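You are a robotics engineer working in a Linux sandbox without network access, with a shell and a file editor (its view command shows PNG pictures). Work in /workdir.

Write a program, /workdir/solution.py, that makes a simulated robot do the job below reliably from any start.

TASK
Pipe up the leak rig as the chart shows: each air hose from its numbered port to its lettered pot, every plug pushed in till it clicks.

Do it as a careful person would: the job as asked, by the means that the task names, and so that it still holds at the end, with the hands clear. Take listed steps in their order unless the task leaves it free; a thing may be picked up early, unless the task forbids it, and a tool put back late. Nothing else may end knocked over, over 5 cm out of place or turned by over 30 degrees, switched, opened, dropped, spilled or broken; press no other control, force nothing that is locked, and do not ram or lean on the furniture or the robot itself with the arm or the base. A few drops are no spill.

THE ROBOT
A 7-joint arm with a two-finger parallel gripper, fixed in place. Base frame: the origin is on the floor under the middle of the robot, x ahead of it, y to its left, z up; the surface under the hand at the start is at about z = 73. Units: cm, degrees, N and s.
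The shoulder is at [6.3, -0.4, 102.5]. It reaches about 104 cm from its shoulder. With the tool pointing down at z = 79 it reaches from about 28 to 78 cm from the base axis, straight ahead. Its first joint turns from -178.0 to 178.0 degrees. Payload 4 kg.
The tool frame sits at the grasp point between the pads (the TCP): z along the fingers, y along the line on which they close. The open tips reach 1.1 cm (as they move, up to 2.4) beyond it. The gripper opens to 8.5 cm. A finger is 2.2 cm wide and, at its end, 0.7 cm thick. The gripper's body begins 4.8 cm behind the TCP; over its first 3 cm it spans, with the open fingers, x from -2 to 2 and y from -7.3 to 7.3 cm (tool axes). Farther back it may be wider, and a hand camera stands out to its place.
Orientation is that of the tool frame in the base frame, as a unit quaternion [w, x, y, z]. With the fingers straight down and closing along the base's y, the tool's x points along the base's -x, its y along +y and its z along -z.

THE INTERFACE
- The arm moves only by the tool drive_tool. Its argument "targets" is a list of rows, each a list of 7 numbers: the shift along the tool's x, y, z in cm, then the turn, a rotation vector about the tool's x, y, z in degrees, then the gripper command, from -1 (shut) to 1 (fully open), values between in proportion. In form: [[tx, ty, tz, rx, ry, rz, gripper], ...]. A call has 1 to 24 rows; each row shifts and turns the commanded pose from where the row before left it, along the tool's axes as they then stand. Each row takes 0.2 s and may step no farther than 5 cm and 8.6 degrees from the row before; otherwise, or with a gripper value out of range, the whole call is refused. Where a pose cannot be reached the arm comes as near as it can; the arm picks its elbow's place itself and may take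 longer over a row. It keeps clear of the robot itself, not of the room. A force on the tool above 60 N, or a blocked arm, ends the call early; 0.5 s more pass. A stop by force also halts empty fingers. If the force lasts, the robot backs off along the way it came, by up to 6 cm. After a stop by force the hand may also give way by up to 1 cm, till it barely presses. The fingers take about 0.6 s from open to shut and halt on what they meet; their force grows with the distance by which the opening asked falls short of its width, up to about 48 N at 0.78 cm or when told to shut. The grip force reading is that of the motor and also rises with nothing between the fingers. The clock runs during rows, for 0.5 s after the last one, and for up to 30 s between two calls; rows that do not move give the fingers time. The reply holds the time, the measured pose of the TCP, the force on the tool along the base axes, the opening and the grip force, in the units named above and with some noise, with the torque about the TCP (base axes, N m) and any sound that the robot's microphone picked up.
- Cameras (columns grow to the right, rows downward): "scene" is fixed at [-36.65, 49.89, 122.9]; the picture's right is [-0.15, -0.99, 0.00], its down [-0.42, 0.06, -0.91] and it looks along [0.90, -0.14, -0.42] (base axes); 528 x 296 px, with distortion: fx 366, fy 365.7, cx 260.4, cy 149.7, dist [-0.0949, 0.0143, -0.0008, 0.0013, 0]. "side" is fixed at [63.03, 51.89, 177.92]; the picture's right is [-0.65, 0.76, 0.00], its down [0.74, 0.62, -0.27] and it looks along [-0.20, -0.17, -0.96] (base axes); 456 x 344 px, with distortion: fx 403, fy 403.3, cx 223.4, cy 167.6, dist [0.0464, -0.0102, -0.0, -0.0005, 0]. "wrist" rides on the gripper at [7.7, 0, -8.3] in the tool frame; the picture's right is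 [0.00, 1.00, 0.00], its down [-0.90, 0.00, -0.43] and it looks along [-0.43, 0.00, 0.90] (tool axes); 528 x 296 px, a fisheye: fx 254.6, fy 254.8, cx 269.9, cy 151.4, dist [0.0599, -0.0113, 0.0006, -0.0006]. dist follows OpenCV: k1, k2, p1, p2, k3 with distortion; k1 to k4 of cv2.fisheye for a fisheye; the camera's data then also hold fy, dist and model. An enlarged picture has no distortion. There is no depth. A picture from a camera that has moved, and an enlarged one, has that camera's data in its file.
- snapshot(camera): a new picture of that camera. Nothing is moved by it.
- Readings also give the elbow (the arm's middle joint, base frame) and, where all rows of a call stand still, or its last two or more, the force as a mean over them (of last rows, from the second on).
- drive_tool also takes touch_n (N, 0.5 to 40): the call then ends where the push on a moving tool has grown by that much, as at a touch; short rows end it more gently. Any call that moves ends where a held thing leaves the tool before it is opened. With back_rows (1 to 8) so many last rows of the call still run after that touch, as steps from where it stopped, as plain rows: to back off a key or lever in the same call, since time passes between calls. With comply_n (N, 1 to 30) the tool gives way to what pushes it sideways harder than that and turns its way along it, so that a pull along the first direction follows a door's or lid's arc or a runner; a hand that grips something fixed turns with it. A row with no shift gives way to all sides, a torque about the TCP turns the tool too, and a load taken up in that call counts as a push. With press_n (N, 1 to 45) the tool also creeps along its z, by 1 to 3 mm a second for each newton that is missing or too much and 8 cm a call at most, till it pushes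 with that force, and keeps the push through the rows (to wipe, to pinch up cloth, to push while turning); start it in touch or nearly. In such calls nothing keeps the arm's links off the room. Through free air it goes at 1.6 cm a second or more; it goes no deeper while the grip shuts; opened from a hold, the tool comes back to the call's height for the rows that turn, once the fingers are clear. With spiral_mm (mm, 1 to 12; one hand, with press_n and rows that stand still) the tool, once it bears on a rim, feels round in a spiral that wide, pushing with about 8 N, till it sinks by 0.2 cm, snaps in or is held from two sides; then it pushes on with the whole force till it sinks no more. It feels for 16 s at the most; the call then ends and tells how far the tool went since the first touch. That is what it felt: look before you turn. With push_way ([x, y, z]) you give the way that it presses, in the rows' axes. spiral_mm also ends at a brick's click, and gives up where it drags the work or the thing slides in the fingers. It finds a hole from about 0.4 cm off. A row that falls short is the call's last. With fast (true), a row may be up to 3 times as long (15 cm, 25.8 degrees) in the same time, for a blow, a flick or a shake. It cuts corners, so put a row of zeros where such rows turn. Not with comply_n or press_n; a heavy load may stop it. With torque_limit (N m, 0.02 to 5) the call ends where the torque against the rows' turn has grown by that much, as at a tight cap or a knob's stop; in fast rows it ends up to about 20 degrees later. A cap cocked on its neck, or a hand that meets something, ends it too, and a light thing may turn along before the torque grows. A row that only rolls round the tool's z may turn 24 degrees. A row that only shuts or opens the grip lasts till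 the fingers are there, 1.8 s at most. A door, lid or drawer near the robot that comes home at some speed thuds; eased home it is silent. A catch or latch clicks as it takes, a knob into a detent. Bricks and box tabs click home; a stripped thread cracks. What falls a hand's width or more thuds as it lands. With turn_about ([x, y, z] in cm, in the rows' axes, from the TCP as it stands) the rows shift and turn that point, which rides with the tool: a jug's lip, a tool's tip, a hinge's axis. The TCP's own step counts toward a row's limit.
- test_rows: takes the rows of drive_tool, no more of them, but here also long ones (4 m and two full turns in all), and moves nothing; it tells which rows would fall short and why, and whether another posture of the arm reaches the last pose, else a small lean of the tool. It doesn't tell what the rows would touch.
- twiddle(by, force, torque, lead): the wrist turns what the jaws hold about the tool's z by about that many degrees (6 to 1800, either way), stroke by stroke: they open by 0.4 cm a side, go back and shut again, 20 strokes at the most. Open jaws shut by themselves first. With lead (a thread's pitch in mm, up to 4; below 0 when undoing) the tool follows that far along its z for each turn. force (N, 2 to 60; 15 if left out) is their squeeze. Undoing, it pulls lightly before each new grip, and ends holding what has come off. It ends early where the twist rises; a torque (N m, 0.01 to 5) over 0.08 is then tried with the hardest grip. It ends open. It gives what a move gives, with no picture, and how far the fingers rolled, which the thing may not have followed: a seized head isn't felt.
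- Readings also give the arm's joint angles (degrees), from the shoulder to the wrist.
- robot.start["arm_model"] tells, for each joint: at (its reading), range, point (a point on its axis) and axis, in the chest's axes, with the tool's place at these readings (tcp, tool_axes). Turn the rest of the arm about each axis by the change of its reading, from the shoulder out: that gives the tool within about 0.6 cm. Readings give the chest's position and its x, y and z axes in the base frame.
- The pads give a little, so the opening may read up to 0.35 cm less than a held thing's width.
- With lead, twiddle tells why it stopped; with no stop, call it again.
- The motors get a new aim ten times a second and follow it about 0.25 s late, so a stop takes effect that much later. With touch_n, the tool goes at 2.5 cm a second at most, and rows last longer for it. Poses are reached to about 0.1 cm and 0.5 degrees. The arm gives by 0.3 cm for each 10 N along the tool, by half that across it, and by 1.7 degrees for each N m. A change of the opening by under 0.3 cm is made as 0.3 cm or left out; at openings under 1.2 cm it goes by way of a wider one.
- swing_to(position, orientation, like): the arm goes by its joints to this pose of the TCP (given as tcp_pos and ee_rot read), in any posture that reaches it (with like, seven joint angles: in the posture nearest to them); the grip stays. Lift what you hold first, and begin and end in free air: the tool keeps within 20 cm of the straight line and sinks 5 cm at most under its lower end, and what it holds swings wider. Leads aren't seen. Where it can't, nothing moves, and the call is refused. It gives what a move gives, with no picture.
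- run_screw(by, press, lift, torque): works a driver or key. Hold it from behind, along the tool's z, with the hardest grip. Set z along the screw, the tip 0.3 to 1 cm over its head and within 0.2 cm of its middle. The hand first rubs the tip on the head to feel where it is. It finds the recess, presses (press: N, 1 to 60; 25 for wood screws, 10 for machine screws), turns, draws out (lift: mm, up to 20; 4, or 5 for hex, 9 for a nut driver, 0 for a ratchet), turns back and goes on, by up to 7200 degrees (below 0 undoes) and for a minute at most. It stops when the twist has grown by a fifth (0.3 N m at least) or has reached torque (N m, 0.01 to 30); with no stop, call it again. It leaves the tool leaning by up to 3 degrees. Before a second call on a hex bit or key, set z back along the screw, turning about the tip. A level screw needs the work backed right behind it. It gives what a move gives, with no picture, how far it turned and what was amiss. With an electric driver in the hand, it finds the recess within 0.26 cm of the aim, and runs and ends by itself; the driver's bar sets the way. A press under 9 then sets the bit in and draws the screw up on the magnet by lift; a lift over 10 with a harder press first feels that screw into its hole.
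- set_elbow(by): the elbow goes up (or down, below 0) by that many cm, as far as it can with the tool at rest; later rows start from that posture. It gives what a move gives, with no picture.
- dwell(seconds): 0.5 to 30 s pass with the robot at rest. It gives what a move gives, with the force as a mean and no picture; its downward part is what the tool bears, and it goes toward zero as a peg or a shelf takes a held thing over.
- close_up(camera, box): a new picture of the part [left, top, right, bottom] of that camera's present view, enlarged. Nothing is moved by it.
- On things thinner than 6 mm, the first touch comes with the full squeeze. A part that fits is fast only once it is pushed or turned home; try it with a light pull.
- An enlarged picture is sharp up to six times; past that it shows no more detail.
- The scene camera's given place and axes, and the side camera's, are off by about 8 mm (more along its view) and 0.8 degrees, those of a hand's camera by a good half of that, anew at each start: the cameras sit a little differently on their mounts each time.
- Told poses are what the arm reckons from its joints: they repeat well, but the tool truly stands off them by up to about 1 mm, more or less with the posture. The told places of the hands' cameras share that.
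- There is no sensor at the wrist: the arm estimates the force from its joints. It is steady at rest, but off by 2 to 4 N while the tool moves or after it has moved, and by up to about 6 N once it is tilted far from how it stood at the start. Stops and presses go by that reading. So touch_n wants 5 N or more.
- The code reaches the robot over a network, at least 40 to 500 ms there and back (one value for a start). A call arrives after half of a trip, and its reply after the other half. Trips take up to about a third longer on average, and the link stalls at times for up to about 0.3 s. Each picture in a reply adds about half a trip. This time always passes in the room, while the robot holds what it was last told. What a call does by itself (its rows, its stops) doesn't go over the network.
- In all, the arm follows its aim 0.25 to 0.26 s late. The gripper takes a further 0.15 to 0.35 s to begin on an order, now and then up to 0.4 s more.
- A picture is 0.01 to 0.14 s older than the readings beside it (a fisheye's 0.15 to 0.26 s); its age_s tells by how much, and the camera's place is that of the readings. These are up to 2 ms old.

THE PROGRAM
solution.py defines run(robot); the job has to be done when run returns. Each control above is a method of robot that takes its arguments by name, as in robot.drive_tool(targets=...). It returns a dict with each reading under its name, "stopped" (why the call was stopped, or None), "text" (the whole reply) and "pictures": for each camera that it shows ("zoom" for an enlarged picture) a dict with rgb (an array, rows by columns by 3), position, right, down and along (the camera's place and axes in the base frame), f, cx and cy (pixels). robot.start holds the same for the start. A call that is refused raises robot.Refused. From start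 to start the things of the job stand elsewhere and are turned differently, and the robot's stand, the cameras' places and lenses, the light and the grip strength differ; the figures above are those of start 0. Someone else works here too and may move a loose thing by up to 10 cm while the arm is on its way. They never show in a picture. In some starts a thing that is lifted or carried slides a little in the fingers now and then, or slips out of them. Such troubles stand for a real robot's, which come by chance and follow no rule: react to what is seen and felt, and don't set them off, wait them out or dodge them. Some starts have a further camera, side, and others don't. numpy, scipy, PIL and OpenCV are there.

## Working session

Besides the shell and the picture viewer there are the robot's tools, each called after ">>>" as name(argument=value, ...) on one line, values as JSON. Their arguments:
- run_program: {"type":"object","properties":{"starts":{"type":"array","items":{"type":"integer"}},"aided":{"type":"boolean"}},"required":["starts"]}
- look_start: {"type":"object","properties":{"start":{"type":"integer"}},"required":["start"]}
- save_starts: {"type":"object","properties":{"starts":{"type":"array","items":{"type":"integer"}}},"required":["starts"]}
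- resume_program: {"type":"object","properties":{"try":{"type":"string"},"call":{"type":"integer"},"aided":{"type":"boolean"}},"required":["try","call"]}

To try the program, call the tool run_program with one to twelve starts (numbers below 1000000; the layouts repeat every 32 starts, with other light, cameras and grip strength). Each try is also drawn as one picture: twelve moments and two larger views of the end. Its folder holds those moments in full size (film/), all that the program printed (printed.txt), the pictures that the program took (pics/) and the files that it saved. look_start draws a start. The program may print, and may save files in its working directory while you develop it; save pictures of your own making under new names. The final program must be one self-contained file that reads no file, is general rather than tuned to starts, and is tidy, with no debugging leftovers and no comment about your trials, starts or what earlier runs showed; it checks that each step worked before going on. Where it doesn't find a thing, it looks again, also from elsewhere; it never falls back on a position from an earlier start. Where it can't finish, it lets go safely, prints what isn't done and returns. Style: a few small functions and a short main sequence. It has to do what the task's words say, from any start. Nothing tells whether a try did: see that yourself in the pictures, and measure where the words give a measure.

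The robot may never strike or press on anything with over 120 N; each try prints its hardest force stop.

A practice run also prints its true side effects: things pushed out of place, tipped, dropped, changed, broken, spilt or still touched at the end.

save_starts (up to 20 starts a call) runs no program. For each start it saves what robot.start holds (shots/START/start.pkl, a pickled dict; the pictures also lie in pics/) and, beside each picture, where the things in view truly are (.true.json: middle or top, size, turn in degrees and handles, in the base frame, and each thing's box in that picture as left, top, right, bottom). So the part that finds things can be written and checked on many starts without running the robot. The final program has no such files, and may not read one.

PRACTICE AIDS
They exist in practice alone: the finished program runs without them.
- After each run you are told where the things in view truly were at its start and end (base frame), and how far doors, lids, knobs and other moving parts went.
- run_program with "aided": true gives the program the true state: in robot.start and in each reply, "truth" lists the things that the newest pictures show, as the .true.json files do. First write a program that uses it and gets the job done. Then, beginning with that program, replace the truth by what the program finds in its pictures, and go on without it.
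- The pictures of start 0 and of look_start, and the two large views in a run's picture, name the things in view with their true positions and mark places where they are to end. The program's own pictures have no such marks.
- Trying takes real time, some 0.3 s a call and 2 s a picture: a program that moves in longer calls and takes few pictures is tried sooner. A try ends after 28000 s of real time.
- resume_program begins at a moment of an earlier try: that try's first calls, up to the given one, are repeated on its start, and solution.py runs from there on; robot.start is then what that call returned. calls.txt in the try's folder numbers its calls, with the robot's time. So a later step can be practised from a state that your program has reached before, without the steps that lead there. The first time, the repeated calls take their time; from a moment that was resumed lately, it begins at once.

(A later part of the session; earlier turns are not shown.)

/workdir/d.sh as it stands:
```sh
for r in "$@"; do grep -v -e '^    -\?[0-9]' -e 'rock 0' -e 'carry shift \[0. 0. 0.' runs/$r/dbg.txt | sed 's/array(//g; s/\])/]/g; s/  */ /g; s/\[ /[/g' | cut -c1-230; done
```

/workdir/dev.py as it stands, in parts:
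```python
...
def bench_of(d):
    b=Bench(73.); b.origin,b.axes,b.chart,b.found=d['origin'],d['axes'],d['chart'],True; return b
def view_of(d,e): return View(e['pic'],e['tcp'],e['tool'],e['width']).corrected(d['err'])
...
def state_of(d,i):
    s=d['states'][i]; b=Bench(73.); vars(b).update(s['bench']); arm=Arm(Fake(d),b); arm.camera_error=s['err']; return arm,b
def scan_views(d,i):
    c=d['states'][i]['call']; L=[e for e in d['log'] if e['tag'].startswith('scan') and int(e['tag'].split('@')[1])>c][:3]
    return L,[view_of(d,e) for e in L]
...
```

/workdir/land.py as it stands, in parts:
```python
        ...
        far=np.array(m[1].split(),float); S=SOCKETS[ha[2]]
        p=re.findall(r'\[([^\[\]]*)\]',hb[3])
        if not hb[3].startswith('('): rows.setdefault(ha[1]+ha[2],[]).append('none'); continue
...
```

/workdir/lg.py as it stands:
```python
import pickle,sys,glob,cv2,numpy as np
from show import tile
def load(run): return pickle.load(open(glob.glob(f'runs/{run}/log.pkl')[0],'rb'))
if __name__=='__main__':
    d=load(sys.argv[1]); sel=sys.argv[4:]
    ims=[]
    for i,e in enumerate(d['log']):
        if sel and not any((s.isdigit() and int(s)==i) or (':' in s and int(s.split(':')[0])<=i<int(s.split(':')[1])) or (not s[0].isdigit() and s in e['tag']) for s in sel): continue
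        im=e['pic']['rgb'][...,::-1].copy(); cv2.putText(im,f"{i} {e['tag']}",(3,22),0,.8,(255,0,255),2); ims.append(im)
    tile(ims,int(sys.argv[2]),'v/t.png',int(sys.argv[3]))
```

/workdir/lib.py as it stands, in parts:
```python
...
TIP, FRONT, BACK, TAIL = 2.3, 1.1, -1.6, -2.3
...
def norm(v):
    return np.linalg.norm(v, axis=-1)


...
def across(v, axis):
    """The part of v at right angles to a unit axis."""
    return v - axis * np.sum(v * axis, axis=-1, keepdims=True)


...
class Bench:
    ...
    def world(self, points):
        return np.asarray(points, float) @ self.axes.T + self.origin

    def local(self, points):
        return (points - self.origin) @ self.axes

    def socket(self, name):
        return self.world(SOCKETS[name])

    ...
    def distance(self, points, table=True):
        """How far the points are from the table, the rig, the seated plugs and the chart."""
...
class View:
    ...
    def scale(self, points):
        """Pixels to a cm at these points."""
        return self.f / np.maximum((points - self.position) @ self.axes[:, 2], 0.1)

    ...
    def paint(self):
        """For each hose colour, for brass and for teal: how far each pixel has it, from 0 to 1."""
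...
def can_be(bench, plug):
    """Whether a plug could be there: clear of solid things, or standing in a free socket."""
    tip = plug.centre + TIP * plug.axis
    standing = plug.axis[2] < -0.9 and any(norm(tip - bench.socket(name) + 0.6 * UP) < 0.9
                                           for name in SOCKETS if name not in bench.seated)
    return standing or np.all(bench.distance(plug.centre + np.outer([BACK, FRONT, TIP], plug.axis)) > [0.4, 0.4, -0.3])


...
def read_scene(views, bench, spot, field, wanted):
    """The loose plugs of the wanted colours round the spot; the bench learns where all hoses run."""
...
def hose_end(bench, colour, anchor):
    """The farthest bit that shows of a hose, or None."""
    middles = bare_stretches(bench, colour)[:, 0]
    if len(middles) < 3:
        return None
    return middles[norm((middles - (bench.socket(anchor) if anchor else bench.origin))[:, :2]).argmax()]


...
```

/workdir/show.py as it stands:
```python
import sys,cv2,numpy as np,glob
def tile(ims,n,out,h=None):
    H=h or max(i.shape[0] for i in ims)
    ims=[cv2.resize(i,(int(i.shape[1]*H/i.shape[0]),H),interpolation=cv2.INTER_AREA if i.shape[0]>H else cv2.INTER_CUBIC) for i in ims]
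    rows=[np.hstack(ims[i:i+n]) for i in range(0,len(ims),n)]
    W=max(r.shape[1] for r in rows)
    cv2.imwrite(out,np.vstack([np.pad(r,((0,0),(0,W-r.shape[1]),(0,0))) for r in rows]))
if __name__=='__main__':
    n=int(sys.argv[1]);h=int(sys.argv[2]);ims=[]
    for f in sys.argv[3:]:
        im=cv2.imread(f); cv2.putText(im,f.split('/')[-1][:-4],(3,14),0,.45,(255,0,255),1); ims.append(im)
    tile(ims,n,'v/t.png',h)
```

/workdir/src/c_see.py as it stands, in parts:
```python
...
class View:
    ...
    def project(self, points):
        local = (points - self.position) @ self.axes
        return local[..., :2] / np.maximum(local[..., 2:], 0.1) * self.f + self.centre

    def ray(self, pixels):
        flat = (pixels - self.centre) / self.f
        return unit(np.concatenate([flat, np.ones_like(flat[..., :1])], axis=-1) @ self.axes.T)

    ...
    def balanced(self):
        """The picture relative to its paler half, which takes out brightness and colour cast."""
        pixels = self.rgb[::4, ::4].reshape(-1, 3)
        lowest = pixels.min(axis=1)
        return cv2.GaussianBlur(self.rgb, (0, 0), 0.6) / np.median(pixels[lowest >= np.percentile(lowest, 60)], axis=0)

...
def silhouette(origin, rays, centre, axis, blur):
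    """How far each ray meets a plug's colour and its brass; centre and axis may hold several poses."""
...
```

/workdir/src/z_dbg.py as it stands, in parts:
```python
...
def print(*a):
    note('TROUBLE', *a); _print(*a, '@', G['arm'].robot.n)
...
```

```bash
cd /workdir && cat > zhist.py <<'E'
from dev import *
r=sys.argv[1]; d=load(r); b=bench_of(d); S=b.socket(sys.argv[2]); last=None
for e in d['log']:
    print(e['tag'], e['truth'] is not None) if False else None
print(len(d['log']), sum(e['truth'] is not None for e in d['log']))
E
python3 zhist.py 031_start1009 3; grep -n -A60 '^green 3' runs/031_start1009/dbg.txt | sed 's/array(//g; s/  */ /g' | cut -c1-170 | head -70; grep home runs/031_start1009/dbg.txt | tail -12
```

```text
129 0
259:green 3 [([-25.44, 9.73, 0.99]), [-0.59, -0.75, -0.29]), 0.99)] (66, 3.4, 0.24, [ 0.4, -0.9]), 0.9, 7.4, [ 52., 52., -19., 87., 2., 35., 127.]))
260- fetch None drag None
261- look [ 0.01 -0.01 0.01] [ 0. 0. -0.01] 1.0 []
262- short [-0.02 0.07 -0.03] [ 0.9 0. -0.5]
263- look [0.01 0. 0.01] [-0. -0. 0.01] 0.96 []
264- look [-0.01 0.16 0.01] [-0. -0.01 0. ] 0.73 []
265- lean [ 0.71 -0.7 0. ] far end [-12. 13. 6.05] [ -1. 54. 0. 135. -93. 66. 9.] 4.9
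266- carry miss 0.2 room 4.8 mast 0.0 jump 14.0
267- look [-0.01 0.06 -0.03] [ 0. 0.02 -0.01] 0.08 []
268- -0.15 [0. 0. 0.] 1.48
269- 0.01 [-1.4 -0.2 -0.1] 1.48
270- 0.22 [-1.6 -1.4 -0.4] 1.48
271- 0.28 [ 0.7 -0.7 2.3] 1.48
272- 0.32 [ 0.3 -1. 4.3] 1.48
273- 0.32 [ 0.3 -1. 4.3] 1.48
274- 0.42 [0.4 0.4 6.9] 1.48
275- 0.6 [ 0.2 -0.4 7.7] 1.48
276- 0.6 [-1. -1.2 10.9] 1.48
277- 0.69 [-0.6 -1.2 15.4] 1.48
278- rock 0
279- 0.7 [ 0.6 -0.1 15. ] 1.48
280- 0.77 [-0.3 0.8 19.8] 1.48
281- 0.77 [-0.3 0.8 19.8] 1.48
282- 0.99 [-0.4 -1.2 24.7] 1.48
283- 1.01 [ 0.5 -2.4 28.9] 1.48
284- 1.01 [ 0.2 -1.1 34.4] 1.48
285- 1.12 [ 0. 0.2 37.4] 1.48
286- heard snap @ 690
287- 1.36 [-0.7 0.6 39.3] snap 1.48
288- home D [-0.02 -0.08 -0.13] [-0.01 0. -1. ] 0.96
289- home 2 [-0.01 0.01 -0.14] [-0. 0.02 -1. ] 0.84
290- home 5 [-0.02 -0.01 0.01] [ 0.03 -0.02 -1. ] 0.86
291- home C [0.04 0.02 0.03] [-0.03 0.01 -1. ] 0.76
292- home 1 [ 0. -0.02 0.03] [-0.03 -0.02 -1. ] 0.93
293- home B [-0.01 0.02 0.02] [-0.01 0.04 -1. ] 0.86
294- home A [-0.05 0.05 0.02] [-0.02 0.04 -1. ] 0.44
295- home 3 [-0.04 0.1 0.15] [ 0.06 -0.04 -1. ] 0.31
296-== state 9 call 708 t=1199 real=1428
297-blue E [([22.96, 15.82, 0.74]), [-0.99, 0.13, -0. ]), 1.0), ([22.38, 11.32, 0.75]), [-0.97, 0.24, 0. ]), 1.0)] (28, 3.4, -0.0, [ 0.9, -0.5]), 1.0, 2.5, [ -7., 85., -1
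298- fetch None drag None
299- look [-0.01 -0.01 0.02] [-0.01 -0. 0. ] 1.0 []
300- short [-0.01 0.04 0.04] [ 0.7 -1.9 -0.3]
301- look [-0. 0.02 0.02] [ 0. -0. -0.] 0.97 []
302- look [-0.03 0.05 0. ] [ 0.01 -0. -0. ] 0.97 []
303- lean [-0.58 0.82 0. ] far end [32.36 4.65 0.75] [43. 63. 0. 42. 17. 98. 36.] 1.3
304- carry miss 0.2 room 4.9 mast 0.0 jump 7.0
305- look [-0.09 -0.08 -0.05] [ 0. -0.01 -0. ] 0.86 []
306- -0.13 [0. 0. 0.] 1.48
307- 0.07 [0.2 0.1 0.1] 1.48
308- 0.23 [ 1.5 -0.2 0.2] 1.48
309- 0.31 [ 0.6 -0.6 2.3] 1.48
310- 0.39 [ 0.6 -0.9 4.6] 1.48
311- 0.39 [ 0.6 -0.9 4.6] 1.48
312- 0.54 [-1.6 -0.2 6.7] 1.48
313- 0.76 [0.6 0.1 5.7] 1.48
314- 0.78 [ 0.1 -0.2 8.8] 1.48
315- 0.81 [-0.4 -0.8 10.4] 1.48
316- 0.86 [-1.1 -1.1 13.4] 1.48
317- rock 0
318- 0.88 [-1.1 -1.1 13.4] 1.48
319- 0.96 [-1.8 -1.5 17.2] 1.48
  home 3 [-0.04  0.1   0.15] [ 0.06 -0.04 -1.  ] 0.31
  home D [-0.02 -0.05 -0.13] [-0.01  0.02 -1.  ] 0.97
  home 2 [ 0.    0.02 -0.15] [ 0.01  0.02 -1.  ] 0.84
  home 5 [-0.   -0.   -0.05] [ 0.05 -0.02 -1.  ] 0.41
  home C [ 0.04 -0.    0.04] [-0.02  0.01 -1.  ] 0.75
  home 1 [-0.01 -0.02  0.  ] [-0.02 -0.03 -1.  ] 0.93
  home B [-0.02  0.02  0.04] [-0.01  0.03 -1.  ] 0.86
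  home A [-0.07  0.04  0.04] [-0.02  0.04 -1.  ] 0.39
  home 3 [-0.07  0.12  0.13] [ 0.05 -0.04 -1.  ] 0.32
  home E [0.04 0.01 0.  ] [ 0.03  0.03 -1.  ] 0.21
  home 4 [-0.03 -0.04  0.01] [-0.02 -0.01 -1.  ] 0.21
TROUBLE all ten plugs are home
```

```bash
cd /workdir && f(){ sed 's/array(//g; s/  */ /g' | cut -c1-150; }; grep -A45 '^green A' runs/031_start1023/dbg.txt | f | grep -B9 -A3 'heard snap' | head -30; grep 'home A' runs/031_start1023/dbg.txt; echo; grep -A100 '^blue E' runs/031_start1022/dbg.txt | f | grep -v -e look -e short | head -90;  grep 'home E' runs/031_start1022/dbg.txt
```

```text
 0.56 [-0.6 -0.9 7.8] 1.47
 0.61 [0.6 0.6 9.8] 1.47
 0.61 [-0.2 -1.4 12.4] 1.47
 rock 0
 0.61 [-0.2 -1.5 12.3] 1.47
 0.69 [-0.6 -2.3 14.5] 1.47
 0.72 [ 1.2 -0.5 16.2] 1.47
 0.93 [-0.5 -2. 20.1] 1.47
 0.93 [-0.5 -2. 20.1] 1.47
 heard snap @ 680
 1.06 [-0.9 0.2 20.7] snap 1.47
== state 10 call 685 t=1120 real=1331
green 3 [([-25.96, 19.39, 0.91]), [-0.43, 0.88, -0.19]), 0.94)] (35, 3.4, -0.01, [ 0.7, -0.7]), 1.0, 1.9, [ 59., 59., -18., 95., -28., -19., 39.]))
  home A [-0.02 -0.04  0.19] [-0.01  0.04 -1.  ] 0.2
  home A [-0.01 -0.02  0.24] [-0.01  0.05 -1.  ] 0.19

blue E [([25.3 , 8.16, 0.76]), [-1. , -0.02, -0. ]), 1.0), ([25.18, 12.55, 0.76]), [-1. , -0.02, 0. ]), 1.0)] None
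 fetch (90, 3.4, 0.0, [-0., -1.]), 1.0, 0.9, [ 18., 66., 0., 48., 0., 65., 118.])) drag None
 lay at [39. 3. 0.75] [1. 0.09 0. ] 0.5027730486209006 [ 6.19 69.49 0. 33.03 -0.22 77.69 -46.15]
 carry miss 0.1 room 5.1 mast 0.0 jump 17.0
== state 13 call 875 t=1612 real=1919
blue E [([29.56, -8.9 , 0.75]), [ 0.51, -0.86, 0.02]), 1.0), ([39.03, 3.05, 0.75]), [ 0.99, -0.12, -0.02]), 1.0)] (35, 3.4, 0.0, [ 0.8, -0.6]), 1.0, 2
 fetch None drag None
 lean [-0.26 -0.97 0. ] far end [33.81 10.11 0.75] [ 5. 48. -42. 98. -94. -27. -72.] 1.5
 carry miss 0.1 room 4.9 mast 0.0 jump 12.0
 -0.13 [0. 0. 0.] 1.47
 0.1 [ 0.8 -0.2 0. ] 1.47
 0.18 [-1. -0.5 2.2] 1.47
 0.21 [-1.1 0.8 4.5] 1.47
 0.21 [-1.1 0.8 4.5] 1.47
 0.22 [-1.4 0.8 5. ] 1.47
 0.26 [-1. 0.2 7. ] 1.47
 0.35 [-2. -1.1 10.3] 1.47
 0.36 [-0.8 -0.8 11. ] 1.47
 0.59 [-0.4 -0.8 11.5] 1.47
 0.6 [ 0.7 -0.8 13.8] 1.47
 rock 0
 0.57 [ 0.2 -0.8 14. ] 1.47
 0.58 [ 0.3 -0.4 18. ] 1.47
 0.66 [-1.8 -1.2 21.2] 1.47
 0.66 [-1.8 -1.2 21.2] 1.47
 0.67 [-1.1 -1.3 23.8] 1.47
 0.81 [-2.6 -2.7 26.1] 1.47
 0.82 [-1.8 -1. 28.6] 1.47
 0.82 [-1.7 -1.6 32.4] 1.47
 0.85 [-1.1 -1.4 34.9] 1.47
 1.08 [-0.4 0. 36.2] 1.47
 1.35 [ 0.8 0.7 36. ] 1.47
 1.54 [-2.1 -1.2 38. ] 1.47
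 1.54 [-0.6 -0.1 42.7] 1.47
 1.54 [-1.7 -1. 47.1] 1.47
 0.32 [0. 0. 0.] 1.05
 0.51 [ 1.1 -0.1 -0.3] 1.05
 0.72 [1.3 0.8 0.2] 1.05
 0.87 [ 1.4 -0.8 1.4] 1.05
 0.89 [ 1. -0.6 3.6] 1.05
 0.82 [1. 0.4 4.5] 0.76
 0.82 [-1. -0.7 7.6] 0.76
 0.82 [-0.5 -0.8 9.9] 0.76
 0.83 [-1.7 -1.2 12.8] 0.76
 0.83 [-2. -1. 16.1] 0.76
 0.83 [-2.2 -1.5 19.9] 0.76
 0.83 [-1.7 -0.6 23.5] 0.76
 0.85 [-1.1 -0.8 26.8] 0.76
 0.85 [-2.2 -0.5 30.5] 0.76
 0.87 [-1.6 -0.7 33.5] 0.76
 0.9 [-0.8 0.1 36.9] 0.76
 0.91 [-1.4 -1.2 40.6] 0.76
 0.92 [-1.5 -1.6 43.8] 0.76
 0.94 [-2.6 -1.6 47.8] 0.76
TROUBLE blue hose, socket E: the plug did not click
== state 14 call 980 t=1794 real=2161
 standing [ 0.01 0.05 -0.33] [-0.02 -0.07 -1. ] 0.31
blue E [([12.01, 13.05, 7.32]), [-0.02, -0.07, -1. ]), 0.31)] (28, 3.4, 0.07, [-0.5, -0.9]), 1.0, 2.5, [ 17., 62., 0., 51., -29., 71., -85.]))
 0.29 [0. 0. 0.] 0.92
 0.48 [-0.2 -0.3 0.3] 0.92
 0.66 [ 0.1 -0.8 0.1] 0.92
 0.84 [ 0.4 -0.3 1. ] 0.92
 0.95 [-0.1 -0.8 1.9] 0.92
 0.97 [ 0.1 -1. 4.7] 0.97
 0.89 [-0.9 -1.2 5.3] 0.71
 0.89 [-1.6 -1.8 8. ] 0.71
 0.9 [-0.7 -0.8 10.3] 0.71
 0.9 [-1. -0.9 13. ] 0.71
 heard snap @ 1012
 0.9 [-1.8 -0.9 16.7] snap 0.71
== state 15 call 1017 t=1869 real=2245
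blue 4 [([18.13, 13.05, 1.04]), [ 0.89, -0.3 , -0.35]), 1.0)] None
 fetch (90, 2.6, 0.0, [-0., -1.]), 0.9, 3.6, [ 16., 73., 0., 36., -20., 76., -74.])) drag None
 lay at [33.25 7.29 0.75] [ 0.97 -0.26 0. ] 3.761002558173229 [ 11.81 69.88 0. 31.53 0.52 78.42 -71.92]
 carry miss 0.1 room 2.7 mast 0.0 jump 2.0
== state 16 call 1060 t=1946 real=2323
blue 4 [([18.38, 10.46, 1.27]), [ 0.4 , -0.78, -0.47]), 1.0)] (58, 3.4, 0.01, [ 0., -1.]), 1.0, 7.9, [ 26., 67., 0., 43., 3., 72., -134.]))
 fetch None drag None
 lean [ 0.42 -0.91 0. ] far end [12. 13. 6.05] [ 3. 48. 0. 126. -110. 57. -7.] 2.0
 carry miss 0.2 room 2.6 mast 0.0 jump 13.0
 -0.12 [0. 0. 0.] 1.47
 0.08 [ 0.8 0.2 -0.5] 1.47
 0.16 [-1.1 -0.1 2.3] 1.47
 0.25 [-0.4 -0.2 4.2] 1.47
 0.25 [-0.4 -0.2 4.2] 1.47
 0.32 [-1.3 -0.3 7.2] 1.47
 0.38 [-2.1 -1.1 9.7] 1.47
 0.58 [-0.6 1.1 9.2] 1.47
 0.61 [-1. 0.4 11.2] 1.47
 0.63 [-0.6 -1. 14.6] 1.47
  home E [0.01 0.   0.12] [ 0.03  0.03 -1.  ] 0.2
```

```bash
cd /workdir && cat pushes.py; ls runs/031_start1019 runs/031_start1019/film | head -40
```

```text
import sys,re,glob
for f in sorted(glob.glob(f'runs/{sys.argv[1]}*/dbg.txt')):
    print(f); out=''; last=None
    for l in open(f):
        m=re.match(r'    (-?[\d.]+) \[ *(\S+) +(\S+) +(\S+) *\] (\S*)',l)
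        if m:
            if l!=last: out+=(' |' if m[2]==m[3]==m[4]=='0.' else f' {m[1][:4].lstrip("0")}/{float(m[4]):.0f}'+('*' if m[5] and not m[5][0].isdigit() else ''))
            last=l
        elif l.startswith('   rock') and l.split()[1]!='0': out+=' R'+l.split()[1]
        elif re.match(r'(red|blue|green|black|yellow) \w ',l):
            if '/' in out: print(out)
            out=' '.join(l.split()[:2])
    print(out)
runs/031_start1019:
calls.txt
dbg.txt
film
film.png
log.pkl
pics
printed.txt
solution.py

runs/031_start1019/film:
00_0s.png
01_80s.png
02_141s.png
03_282s.png
04_431s.png
05_737s.png
06_916s.png
07_1259s.png
08_1547s.png
09_2116s.png
10_2471s.png
11_2766s.png
```

```bash
cd /workdir && cat > sv.py <<'E'
from dev import *
d=load(sys.argv[1]); ims=[]
for i in map(int,sys.argv[2:]):
    L,V=scan_views(d,i)
    ims.append(np.hstack([cv2.resize(np.ascontiguousarray(v.rgb[...,::-1].astype(np.uint8)),(480,480),interpolation=cv2.INTER_AREA) for v in V]))
cv2.imwrite('v/sv.png',np.vstack(ims))
E
python3 sv.py 031_start1019 7 10; sh d.sh 031_start1019 | grep -A14 'state 6 '
```

```text
== state 6 call 334 t=668 real=686
black 5 [([-22.68, 12.9 , 0.63], [1. , -0.06, 0.01], 0.98), ([-22.42, 17.29, 0.62], [1. , -0.06, 0.01], 0.97)] None
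 fetch (-105, 3.4, -0.0, [0.3, -1. ], 1.0, 1.7, [66., 70., -0., 41., -15., 64., 72.]) drag None
 look [-0.04 0.03 -0.04] [-0. -0. 0.] 0.88 []
 short [-0.01 -0.03 -0. ] [0.5 -1.2 0.1]
 look [0.04 0.02 -0.07] [-0. 0. 0.01] 0.9 []
 look [-0.01 0.01 0.01] [-0. 0.01 0.01] 1.0 []
 lay at [27. 0. 0.75] [0.96 -0.27 0. ] 3.5594438473988115 [29.92 49.44 19.63 82.36 -34.31 58.66 124.04]
 carry miss 0.2 room 5.5 mast 0.0 jump 6.0
== state 7 call 382 t=756 real=793
TROUBLE black hose, socket 5: no loose plug shows
== state 8 call 430 t=864 real=876
black 5 [] None
 fetch None drag None
TROUBLE black hose, socket 5: the black plug can't be reached
```

View /workdir/v/sv.png

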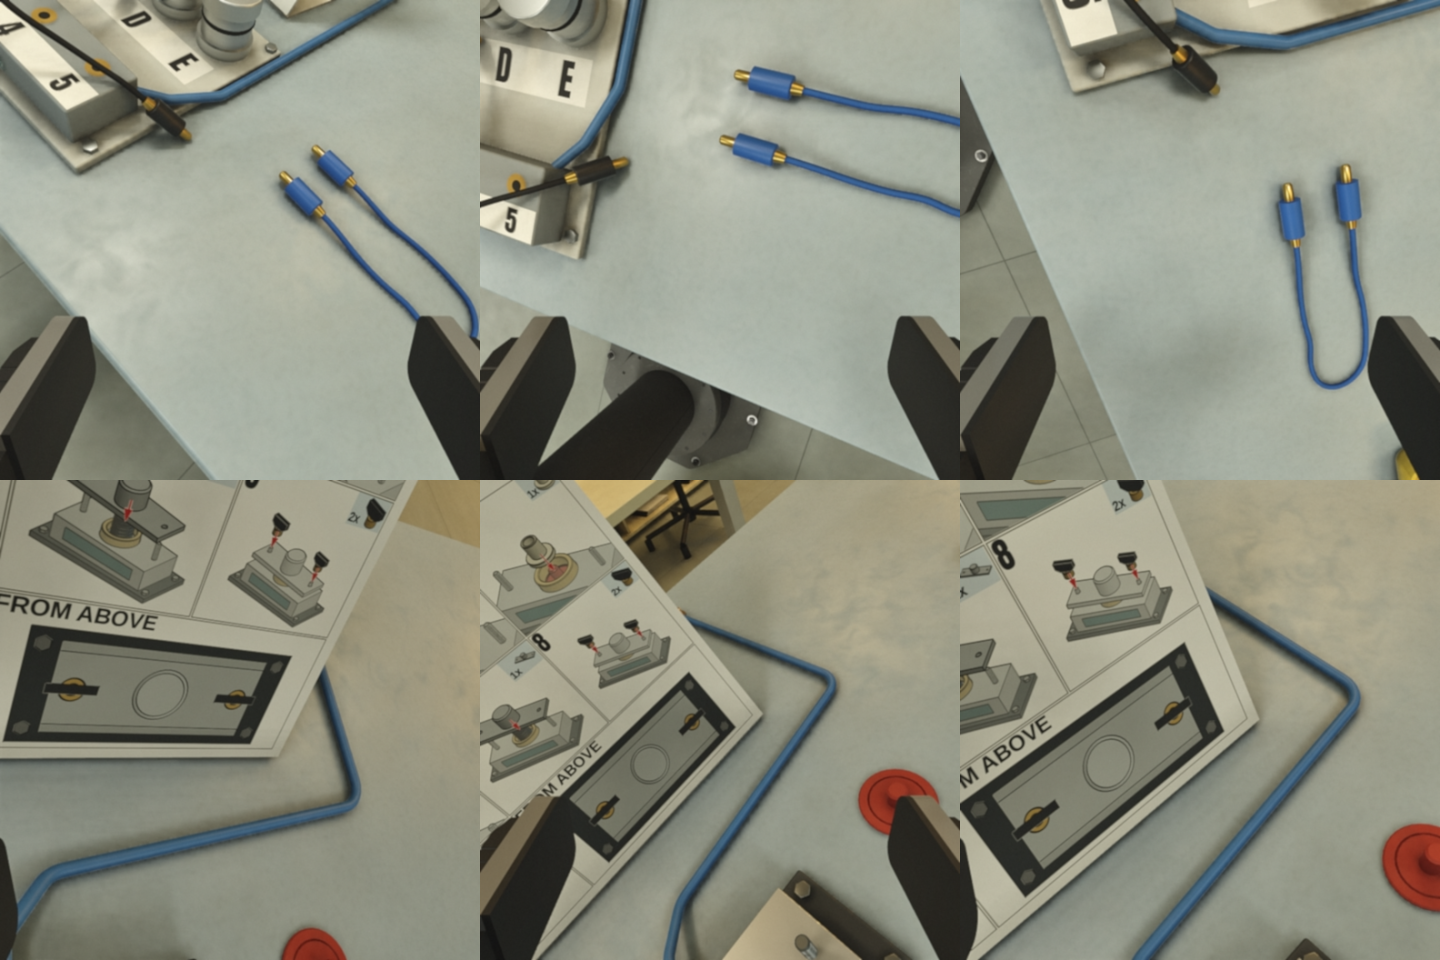

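```bash
cd /workdir && cat > dbg7.py <<'E'
from dev import *
import lib
d=load('031_start1019'); arm,b=state_of(d,7)
c=d['states'][7]['call']; L=[e for e in d['log'] if e['tag'].startswith('scan') and c<int(e['tag'].split('@')[1])<d['states'][9]['call']]
print([e['tag'] for e in L], b.local(b.last_seen['black']), b.tried)
pa=lib.plug_at
def spy(views,colour,middle):
    p=pa(views,colour,middle); print('   fit',b.local(middle),b.local(p.centre),p.axis@b.axes,round(p.quality,2),can_be(b,p), b.distance(p.centre + np.outer([BACK, FRONT, TIP], p.axis))); return p
lib.plug_at=spy
ims=[]
for k in range(0,len(L),3):
    V=[view_of(d,e) for e in L[k:k+3]]
    A_=sum(np.eye(3)-np.outer(v.axes[:,2],v.axes[:,2]) for v in V); r=sum((np.eye(3)-np.outer(v.axes[:,2],v.axes[:,2]))@v.position for v in V); spot=np.linalg.solve(A_,r)
    field=[16,20,22][0 if k==0 else 1]
    print('spot',b.local(spot), V[0].rgb.shape[0]/2/V[0].scale(spot))
    P=read_scene(V,b,spot,field,['black']); print([(b.local(p.centre),p.quality) for p in P], len(b.hoses['black']), None if hose_end(b,'black',None) is None else b.local(hose_end(b,'black',None)))
    if k<9: ims.append(np.hstack([cv2.resize(np.dstack([v.paint['black']*255]*3).astype(np.uint8)//2+v.rgb[...,::-1].astype(np.uint8)//2,(450,450),interpolation=cv2.INTER_AREA) for v in V]))
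cv2.imwrite('v/sv.png',np.vstack(ims))
E
python3 dbg7.py
```

```text
['scan@386', 'scan@390', 'scan@393', 'scan@396', 'scan@400', 'scan@404', 'scan@407', 'scan@411', 'scan@414', 'scan@418', 'scan@422', 'scan@425', 'scan@433', 'scan@436', 'scan@440', 'scan@443', 'scan@447', 'scan@450'] [27.    0.    0.75] [array([28.08, 68.93, 73.72])]
spot [26.83 -0.28  0.97] 16.351075697847236
   fit [15.22 -1.01  3.5 ] [14.97 -0.38  2.81] [0.3  0.95 0.1 ] 0.13 True [0.49 0.99 0.44]
   fit [16.95  1.8   1.9 ] [16.59  2.16  1.67] [ 0.57  0.48 -0.67] 0.55 False [0.26 0.91 0.13]
   fit [16.06 -1.87  4.7 ] [15.61 -1.93  3.99] [-0.35 -0.69 -0.63] 0.0 True [2.37 1.23 0.81]
   fit [14.93 -2.42  3.1 ] [14.72 -2.52  2.73] [-0.47 -0.66 -0.58] 0.0 False [1.48 0.2  0.2 ]
   fit [17.23  1.51  1.1 ] [16.86  1.93  0.29] [0.59 0.69 0.41] 0.33 False [-0.37  0.74  1.24]
   fit [17.23  1.51  2.7 ] [16.59  2.16  1.67] [ 0.57  0.48 -0.67] 0.55 False [0.25 0.92 0.14]
   fit [15.49 -2.43  3.9 ] [14.99 -2.44  3.03] [-0.39 -0.62 -0.68] 0.0 True [1.6  0.56 0.06]
   fit [14.66 -0.44  2.7 ] [14.6  -0.04  2.34] [0.53 0.76 0.37] 0.16 False [-0.25  0.81  0.6 ]
   fit [16.35 -1.02  4.3 ] [15.98 -1.27  4.04] [-0.42 -0.6  -0.69] 0.0 True [2.86 1.52 1.02]
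   fit [17.19 -1.88  5.5 ] [17.31 -1.8   5.66] [0.65 0.28 0.71] 0.02 True [2.32 4.68 5.79]
   fit [17.22  0.95  6.3 ] [17.1   1.1   6.15] [-0.49  0.49 -0.72] 0.0 True [5.06 2.78 1.89]
   fit [14.92 -2.99  2.3 ] [14.55 -2.88  2.01] [-0.43 -0.45 -0.79] 0.0 False [ 1.23 -0.11 -0.6 ]
[] 220 None
spot [28.75  6.77  0.14] 20.70734667813694
   fit [15.1  -0.44  3.5 ] [14.5  -0.28  2.47] [-0.5  -0.84 -0.22] 0.16 False [ 0.59 -0.05 -0.65]
   fit [17.11  2.08  1.5 ] [16.6   2.17  1.64] [ 0.57  0.48 -0.67] 0.54 False [0.22 0.9  0.1 ]
   fit [16.23 -0.46  4.3 ] [16.1  -0.15  4.08] [-0.31  0.78 -0.54] 0.06 True [2.75 1.26 0.23]
   fit [15.09 -1.57  2.7 ] [14.54 -1.9   2.1 ] [-0.15 -0.82 -0.55] 0.0 False [ 0.78  0.32 -0.4 ]
   fit [17.11  2.08  2.7 ] [16.6   2.17  1.65] [ 0.57  0.48 -0.67] 0.54 False [0.23 0.91 0.11]
   fit [14.83  0.41  3.5 ] [14.01  0.14  2.55] [-0.79 -0.59 -0.15] 0.23 False [ 0.55 -0.86 -1.81]
   fit [17.1   1.52  0.7 ] [16.72  2.11  0.04] [0.65 0.6  0.47] 0.5 False [-0.71  0.55  1.11]
   fit [14.81 -0.72  2.7 ] [14.95 -0.26  2.75] [0.34 0.92 0.17] 0.15 True [0.4  0.9  0.54]
   fit [16.51 -0.74  5.1 ] [16.02 -0.23  4.1 ] [-0.27  0.8  -0.53] 0.06 True [2.61 1.32 0.28]
   fit [15.37 -1.3   3.9 ] [15.   -1.44  3.11] [-0.35 -0.71 -0.61] 0.0 True [1.55 0.61 0.19]
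   fit [15.67  0.12  4.7 ] [15.19 -0.18  4.28] [-0.18 -0.7   0.69] 0.03 True [0.88 1.4  1.97]
   fit [14.52 -2.13  2.3 ] [14.37 -2.35  1.8 ] [-0.09 -0.78 -0.62] 0.0 False [ 0.51 -0.06 -0.42]
[] 220 None
spot [49.83  7.81 -0.26] 20.898055531554945
   fit [68.8   9.59  1.1 ] [69.08  9.92  0.84] [ 0.36 -0.11 -0.93] 0.0 False [ 2.32 -0.18 -1.29]
   fit [66.53  9.05  6.7 ] [66.76  9.09  6.34] [ 0.42  0.07 -0.9 ] 0.0 True [7.78 5.35 4.26]
   fit [67.39  9.89  4.3 ] [67.73 10.01  3.66] [ 0.33 -0.24 -0.91] 0.0 True [5.12 2.65 1.56]
   fit [68.52 10.44  1.1 ] [68.88 10.33  0.9 ] [ 0.36 -0.49 -0.79] 0.0 False [ 2.17  0.03 -0.91]
   fit [67.09  9.05  5.9 ] [67.6   9.59  4.98] [ 0.46 -0.09 -0.88] 0.0 True [6.4  4.01 2.95]
   fit [68.23  9.6   1.9 ] [68.64  9.87  1.47] [ 0.39 -0.17 -0.9 ] 0.0 False [ 2.92  0.48 -0.61]
   fit [67.67 10.17  3.5 ] [67.94 10.16  3.17] [ 0.25 -0.3  -0.92] 0.0 True [4.64 2.16 1.06]
[] 373 [61.55 10.89  0.55]
spot [54.95  9.27  0.52] 22.95282226167417
   fit [67.69 10.55  5.9 ] [67.01 10.63  6.35] [-0.81  0.34  0.47] 0.03 True [5.59 6.86 7.43]
   fit [68.26 11.11  4.3 ] [68.48 11.47  4.02] [-0.76  0.48  0.43] 0.0 True [3.33 4.49 5.01]
   fit [68.83 11.67  2.3 ] [69.21 12.34  1.49] [-0.34  0.87 -0.37] 0.0 True [2.08 1.08 0.64]
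   fit [69.4  12.23  3.9 ] [69.49 12.54  3.83] [-0.01  1.   -0.09] 0.0 True [3.97 3.74 3.63]
   fit [70.53 11.65  1.9 ] [70.25 11.13  2.19] [ 0.31 -0.52 -0.79] 0.0 True [3.46 1.32 0.37]
   fit [69.13 13.08  1.5 ] [69.36 13.64  0.96] [-0.18  0.9  -0.41] 0.0 True [1.61 0.52 0.03]
   fit [69.7  13.64  3.1 ] [69.72 13.86  3.02] [-0.04  0.96 -0.27] 0.0 True [3.45 2.73 2.41]
   fit [70.83 13.63  1.5 ] [70.19 13.51  2.35] [ 0.15  0.98 -0.15] 0.0 True [2.6  2.18 2.  ]
   fit [70.85 15.33  1.5 ] [70.28 14.96  2.38] [ 0.33  0.93 -0.15] 0.0 True [2.62 2.21 2.03]
   fit [71.08  9.95  1.5 ] [71.18  9.89  1.25] [ 0.47 -0.39 -0.79] 0.0 False [ 2.51  0.38 -0.57]
   fit [70.22  9.68  3.1 ] [70.44  9.63  2.63] [ 0.42 -0.57 -0.7 ] 0.0 True [3.75 1.85 1.01]
   fit [67.99 12.53  3.5 ] [68.29 12.99  2.89] [-0.19  0.76 -0.63] 0.0 True [3.89 2.2  1.44]
[] 1301 [61.4  10.72  0.75]
spot [74.12  3.87  1.3 ] 16.3947876063902
   fit [74.89 -3.78  1.5 ] [74.88 -4.01  1.09] [ 0.06 -0.43 -0.9 ] 0.0 False [ 2.53  0.1  -0.98]
   fit [69.68 11.83  1.9 ] [69.55 12.02  2.02] [-0.37  0.91 -0.19] 0.0 True [2.31 1.81 1.59]
   fit [69.7  13.53  1.5 ] [69.49 13.71  1.58] [-0.22  0.97 -0.14] 0.0 True [1.8  1.43 1.26]
   fit [69.39 10.99  3.5 ] [69.43 11.35  3.08] [-0.34  0.91 -0.22] 0.0 True [3.43 2.84 2.58]
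   fit [71.63  9.27  1.5 ] [71.39  9.52  0.88] [-0.87  0.26 -0.41] 0.0 True [ 1.53  0.43 -0.06]
   fit [69.69 12.4   3.1 ] [69.69 12.68  2.93] [-0.05  0.95 -0.29] 0.0 True [3.4  2.6  2.25]
   fit [70.   14.94  1.1 ] [69.94 14.88  1.3 ] [ 0.12  0.95 -0.3 ] 0.0 True [1.78 0.97 0.61]
   fit [74.32 -3.77  2.7 ] [74.33 -3.66  1.92] [-0.22  0.29 -0.93] 0.0 True [ 3.42  0.9  -0.22]
   fit [86.06  9.4   1.5 ] [86.72  9.55  0.92] [ 0.99  0.17 -0.02] 0.01 True [0.96 0.9  0.87]
   fit [69.38  9.86  4.7 ] [69.25 10.16  4.3 ] [-0.3   0.6  -0.74] 0.0 True [5.48 3.48 2.59]
   fit [69.97 12.11  1.1 ] [69.71 12.35  1.05] [-0.39  0.86 -0.33] 0.0 True [1.57 0.69 0.3 ]
   fit [71.91  8.41  2.7 ] [72.33  8.87  1.83] [ 0.8   0.13 -0.58] 0.0 True [2.76 1.19 0.5 ]
[] 2136 [84.26  3.88  1.2 ]
spot [79.08  4.1   0.96] 23.074086210499445
   fit [75.04 -3.78  1.5 ] [75.21 -3.84  1.3 ] [ 0.65 -0.14 -0.74] 0.0 False [ 2.49  0.48 -0.41]
   fit [97.48  5.32  1.5 ] [97.8   5.43  1.35] [ 0.92  0.3  -0.23] 0.0 True [1.73 1.1  0.82]
   fit [69.56 13.25  1.5 ] [69.49 13.51  1.33] [-0.25  0.9  -0.36] 0.0 True [1.9  0.94 0.51]
   fit [96.35  5.33  2.3 ] [96.69  5.58  1.95] [ 0.48  0.71 -0.52] 0.0 True [2.78 1.38 0.76]
   fit [69.55 12.12  2.7 ] [69.42 12.57  2.24] [-0.27  0.89 -0.37] 0.0 True [2.83 1.83 1.39]
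   fit [69.57 14.38  1.5 ] [69.45 14.85  0.96] [-0.1   0.92 -0.39] 0.0 True [1.58 0.54 0.07]
   fit [69.54 11.55  4.3 ] [69.2  11.42  5.47] [-0.36  0.43  0.83] 0.09 True [4.15 6.39 7.39]
   fit [69.56 13.25  3.5 ] [69.53 13.37  3.33] [-0.15  0.82 -0.55] 0.0 True [4.21 2.73 2.07]
   fit [74.47 -3.77  2.7 ] [74.51 -3.53  1.85] [-0.12  0.41 -0.91] 0.0 True [ 3.3   0.86 -0.23]
   fit [69.54 11.55  1.5 ] [69.52 12.02  0.94] [-0.4   0.84 -0.37] 0.0 True [1.54 0.53 0.09]
   fit [86.49  9.11  1.5 ] [86.83  9.24  1.1 ] [ 0.98  0.04 -0.2 ] 0.0 True [1.41 0.88 0.65]
   fit [96.36  5.89  1.1 ] [96.59  6.02  0.77] [ 0.01  0.6  -0.8 ] 0.0 False [ 2.06 -0.11 -1.07]
[] 2227 [87.22  9.22  0.98]
```

View /workdir/v/sv.png

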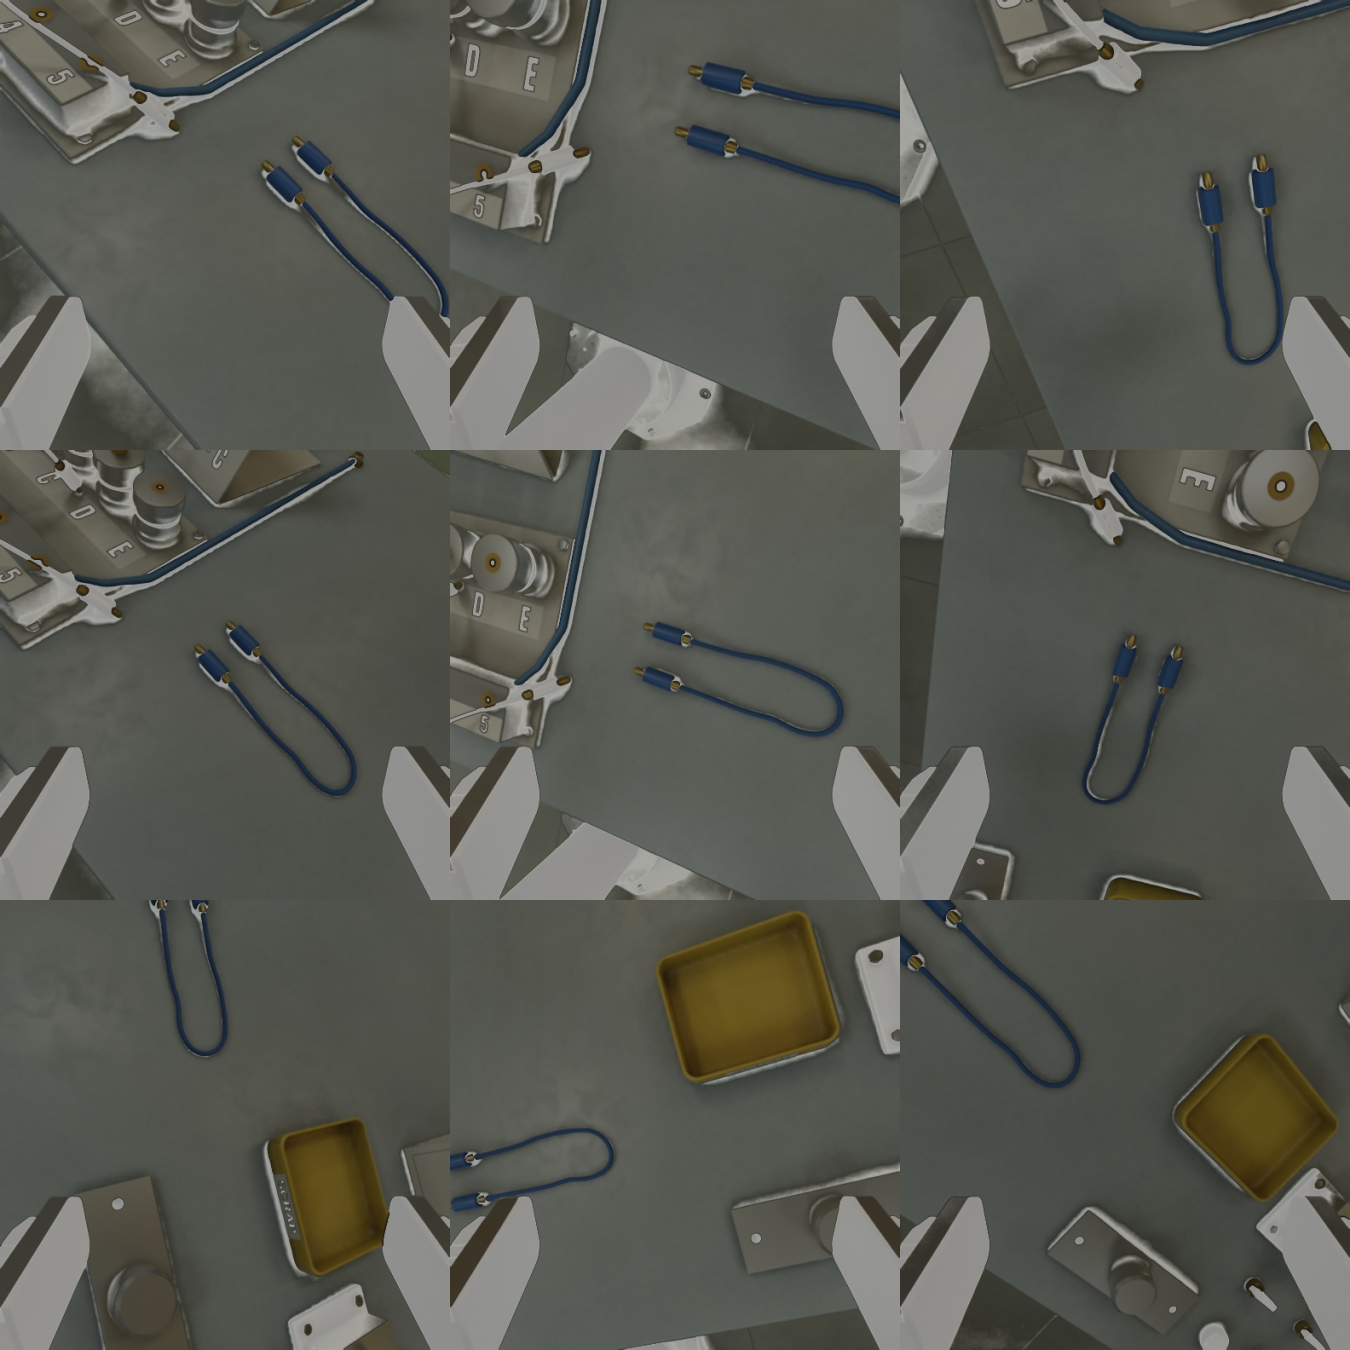

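```bash
cd /workdir && cat > blk.py <<'E'
from dev import *
import re
for f in sorted(glob.glob('runs/031*/dbg.txt')+glob.glob('runs/030*/dbg.txt')):
    r=f.split('/')[1]; d=load(r); b=bench_of(d); T=open(f).read().replace('array(','').split('== state')[1:]; out=[]; hose=[]
    for i,t in enumerate(T):
        m=re.search(r'^black . \[\((.*)',t,re.M)
        if not m: continue
        p=re.findall(r'\[([^\[\]]*)\]',m[1]); c,ax=[np.array(x.split(','),float) for x in p[:2]]; c=b.world(c); ax=b.axes@ax
        for v in scan_views(d,i)[1]:
            Y,X=np.mgrid[:v.rgb.shape[0],:v.rgb.shape[1]]; px=v.project(c); sel=np.hypot(X-px[0],Y-px[1])<5*v.scale(c)
            if sel.sum()<50: continue
            R=v.ray(np.stack([X[sel],Y[sel]],-1).astype(float)); col,_=silhouette(v.position,R,c,ax,.2); thin,_=silhouette(v.position,R,c,ax,.02)
            most=v.balanced.max(-1)[sel]
            if (col>.999).sum()>10: out.append(np.percentile(most[col>.999],[50,90,99]))
            h=(thin>.99)&(norm(across(v.position+R*norm(c-2.9*ax-v.position)-(c-3.3*ax),R))<.8)
            if h.sum()>5: hose.append(np.percentile(most[h],30))
    out=np.array(out); print(r,len(out),'med',np.median(out,0),'max',out.max(0),'hose',np.median(hose).round(2),np.max(hose).round(2))
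E
python3 blk.py
```

```text
030_start1 9 med [0.31 0.46 0.5 ] max [0.36 0.56 0.65] hose 0.23 0.26
030_start10 9 med [0.3  0.47 0.54] max [0.38 0.59 0.66] hose 0.24 0.26
030_start14 15 med [0.28 0.45 0.52] max [0.34 0.58 0.66] hose 0.25 0.28
030_start3 6 med [0.31 0.46 0.52] max [0.36 0.56 0.65] hose 0.23 0.25
030_start5 15 med [0.29 0.44 0.5 ] max [0.33 0.56 0.64] hose 0.24 0.25
030_start9 9 med [0.3  0.45 0.52] max [0.35 0.56 0.64] hose 0.23 0.23
031_start1008 12 med [0.29 0.44 0.49] max [0.34 0.52 0.6 ] hose 0.23 0.26
031_start1009 9 med [0.33 0.43 0.52] max [0.34 0.58 0.7 ] hose 0.23 0.24
031_start1011 12 med [0.3  0.4  0.45] max [0.34 0.56 0.65] hose 0.24 0.26
031_start1012 9 med [0.29 0.42 0.45] max [0.33 0.52 0.6 ] hose 0.25 0.26
031_start1013 9 med [0.32 0.42 0.47] max [0.35 0.59 0.67] hose 0.24 0.25
031_start1015 12 med [0.28 0.4  0.45] max [0.3  0.49 0.57] hose 0.22 0.24
031_start1016 12 med [0.29 0.45 0.51] max [0.36 0.57 0.64] hose 0.24 0.26
031_start1017 6 med [0.3  0.46 0.53] max [0.37 0.62 0.71] hose 0.24 0.27
031_start1019 3 med [0.31 0.51 0.61] max [0.31 0.53 0.63] hose 0.24 0.25
031_start1020 9 med [0.28 0.48 0.57] max [0.33 0.55 0.69] hose 0.24 0.27
031_start1022 6 med [0.3  0.42 0.49] max [0.36 0.56 0.64] hose 0.23 0.26
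031_start1023 9 med [0.33 0.46 0.53] max [0.38 0.57 0.63] hose 0.25 0.28
```

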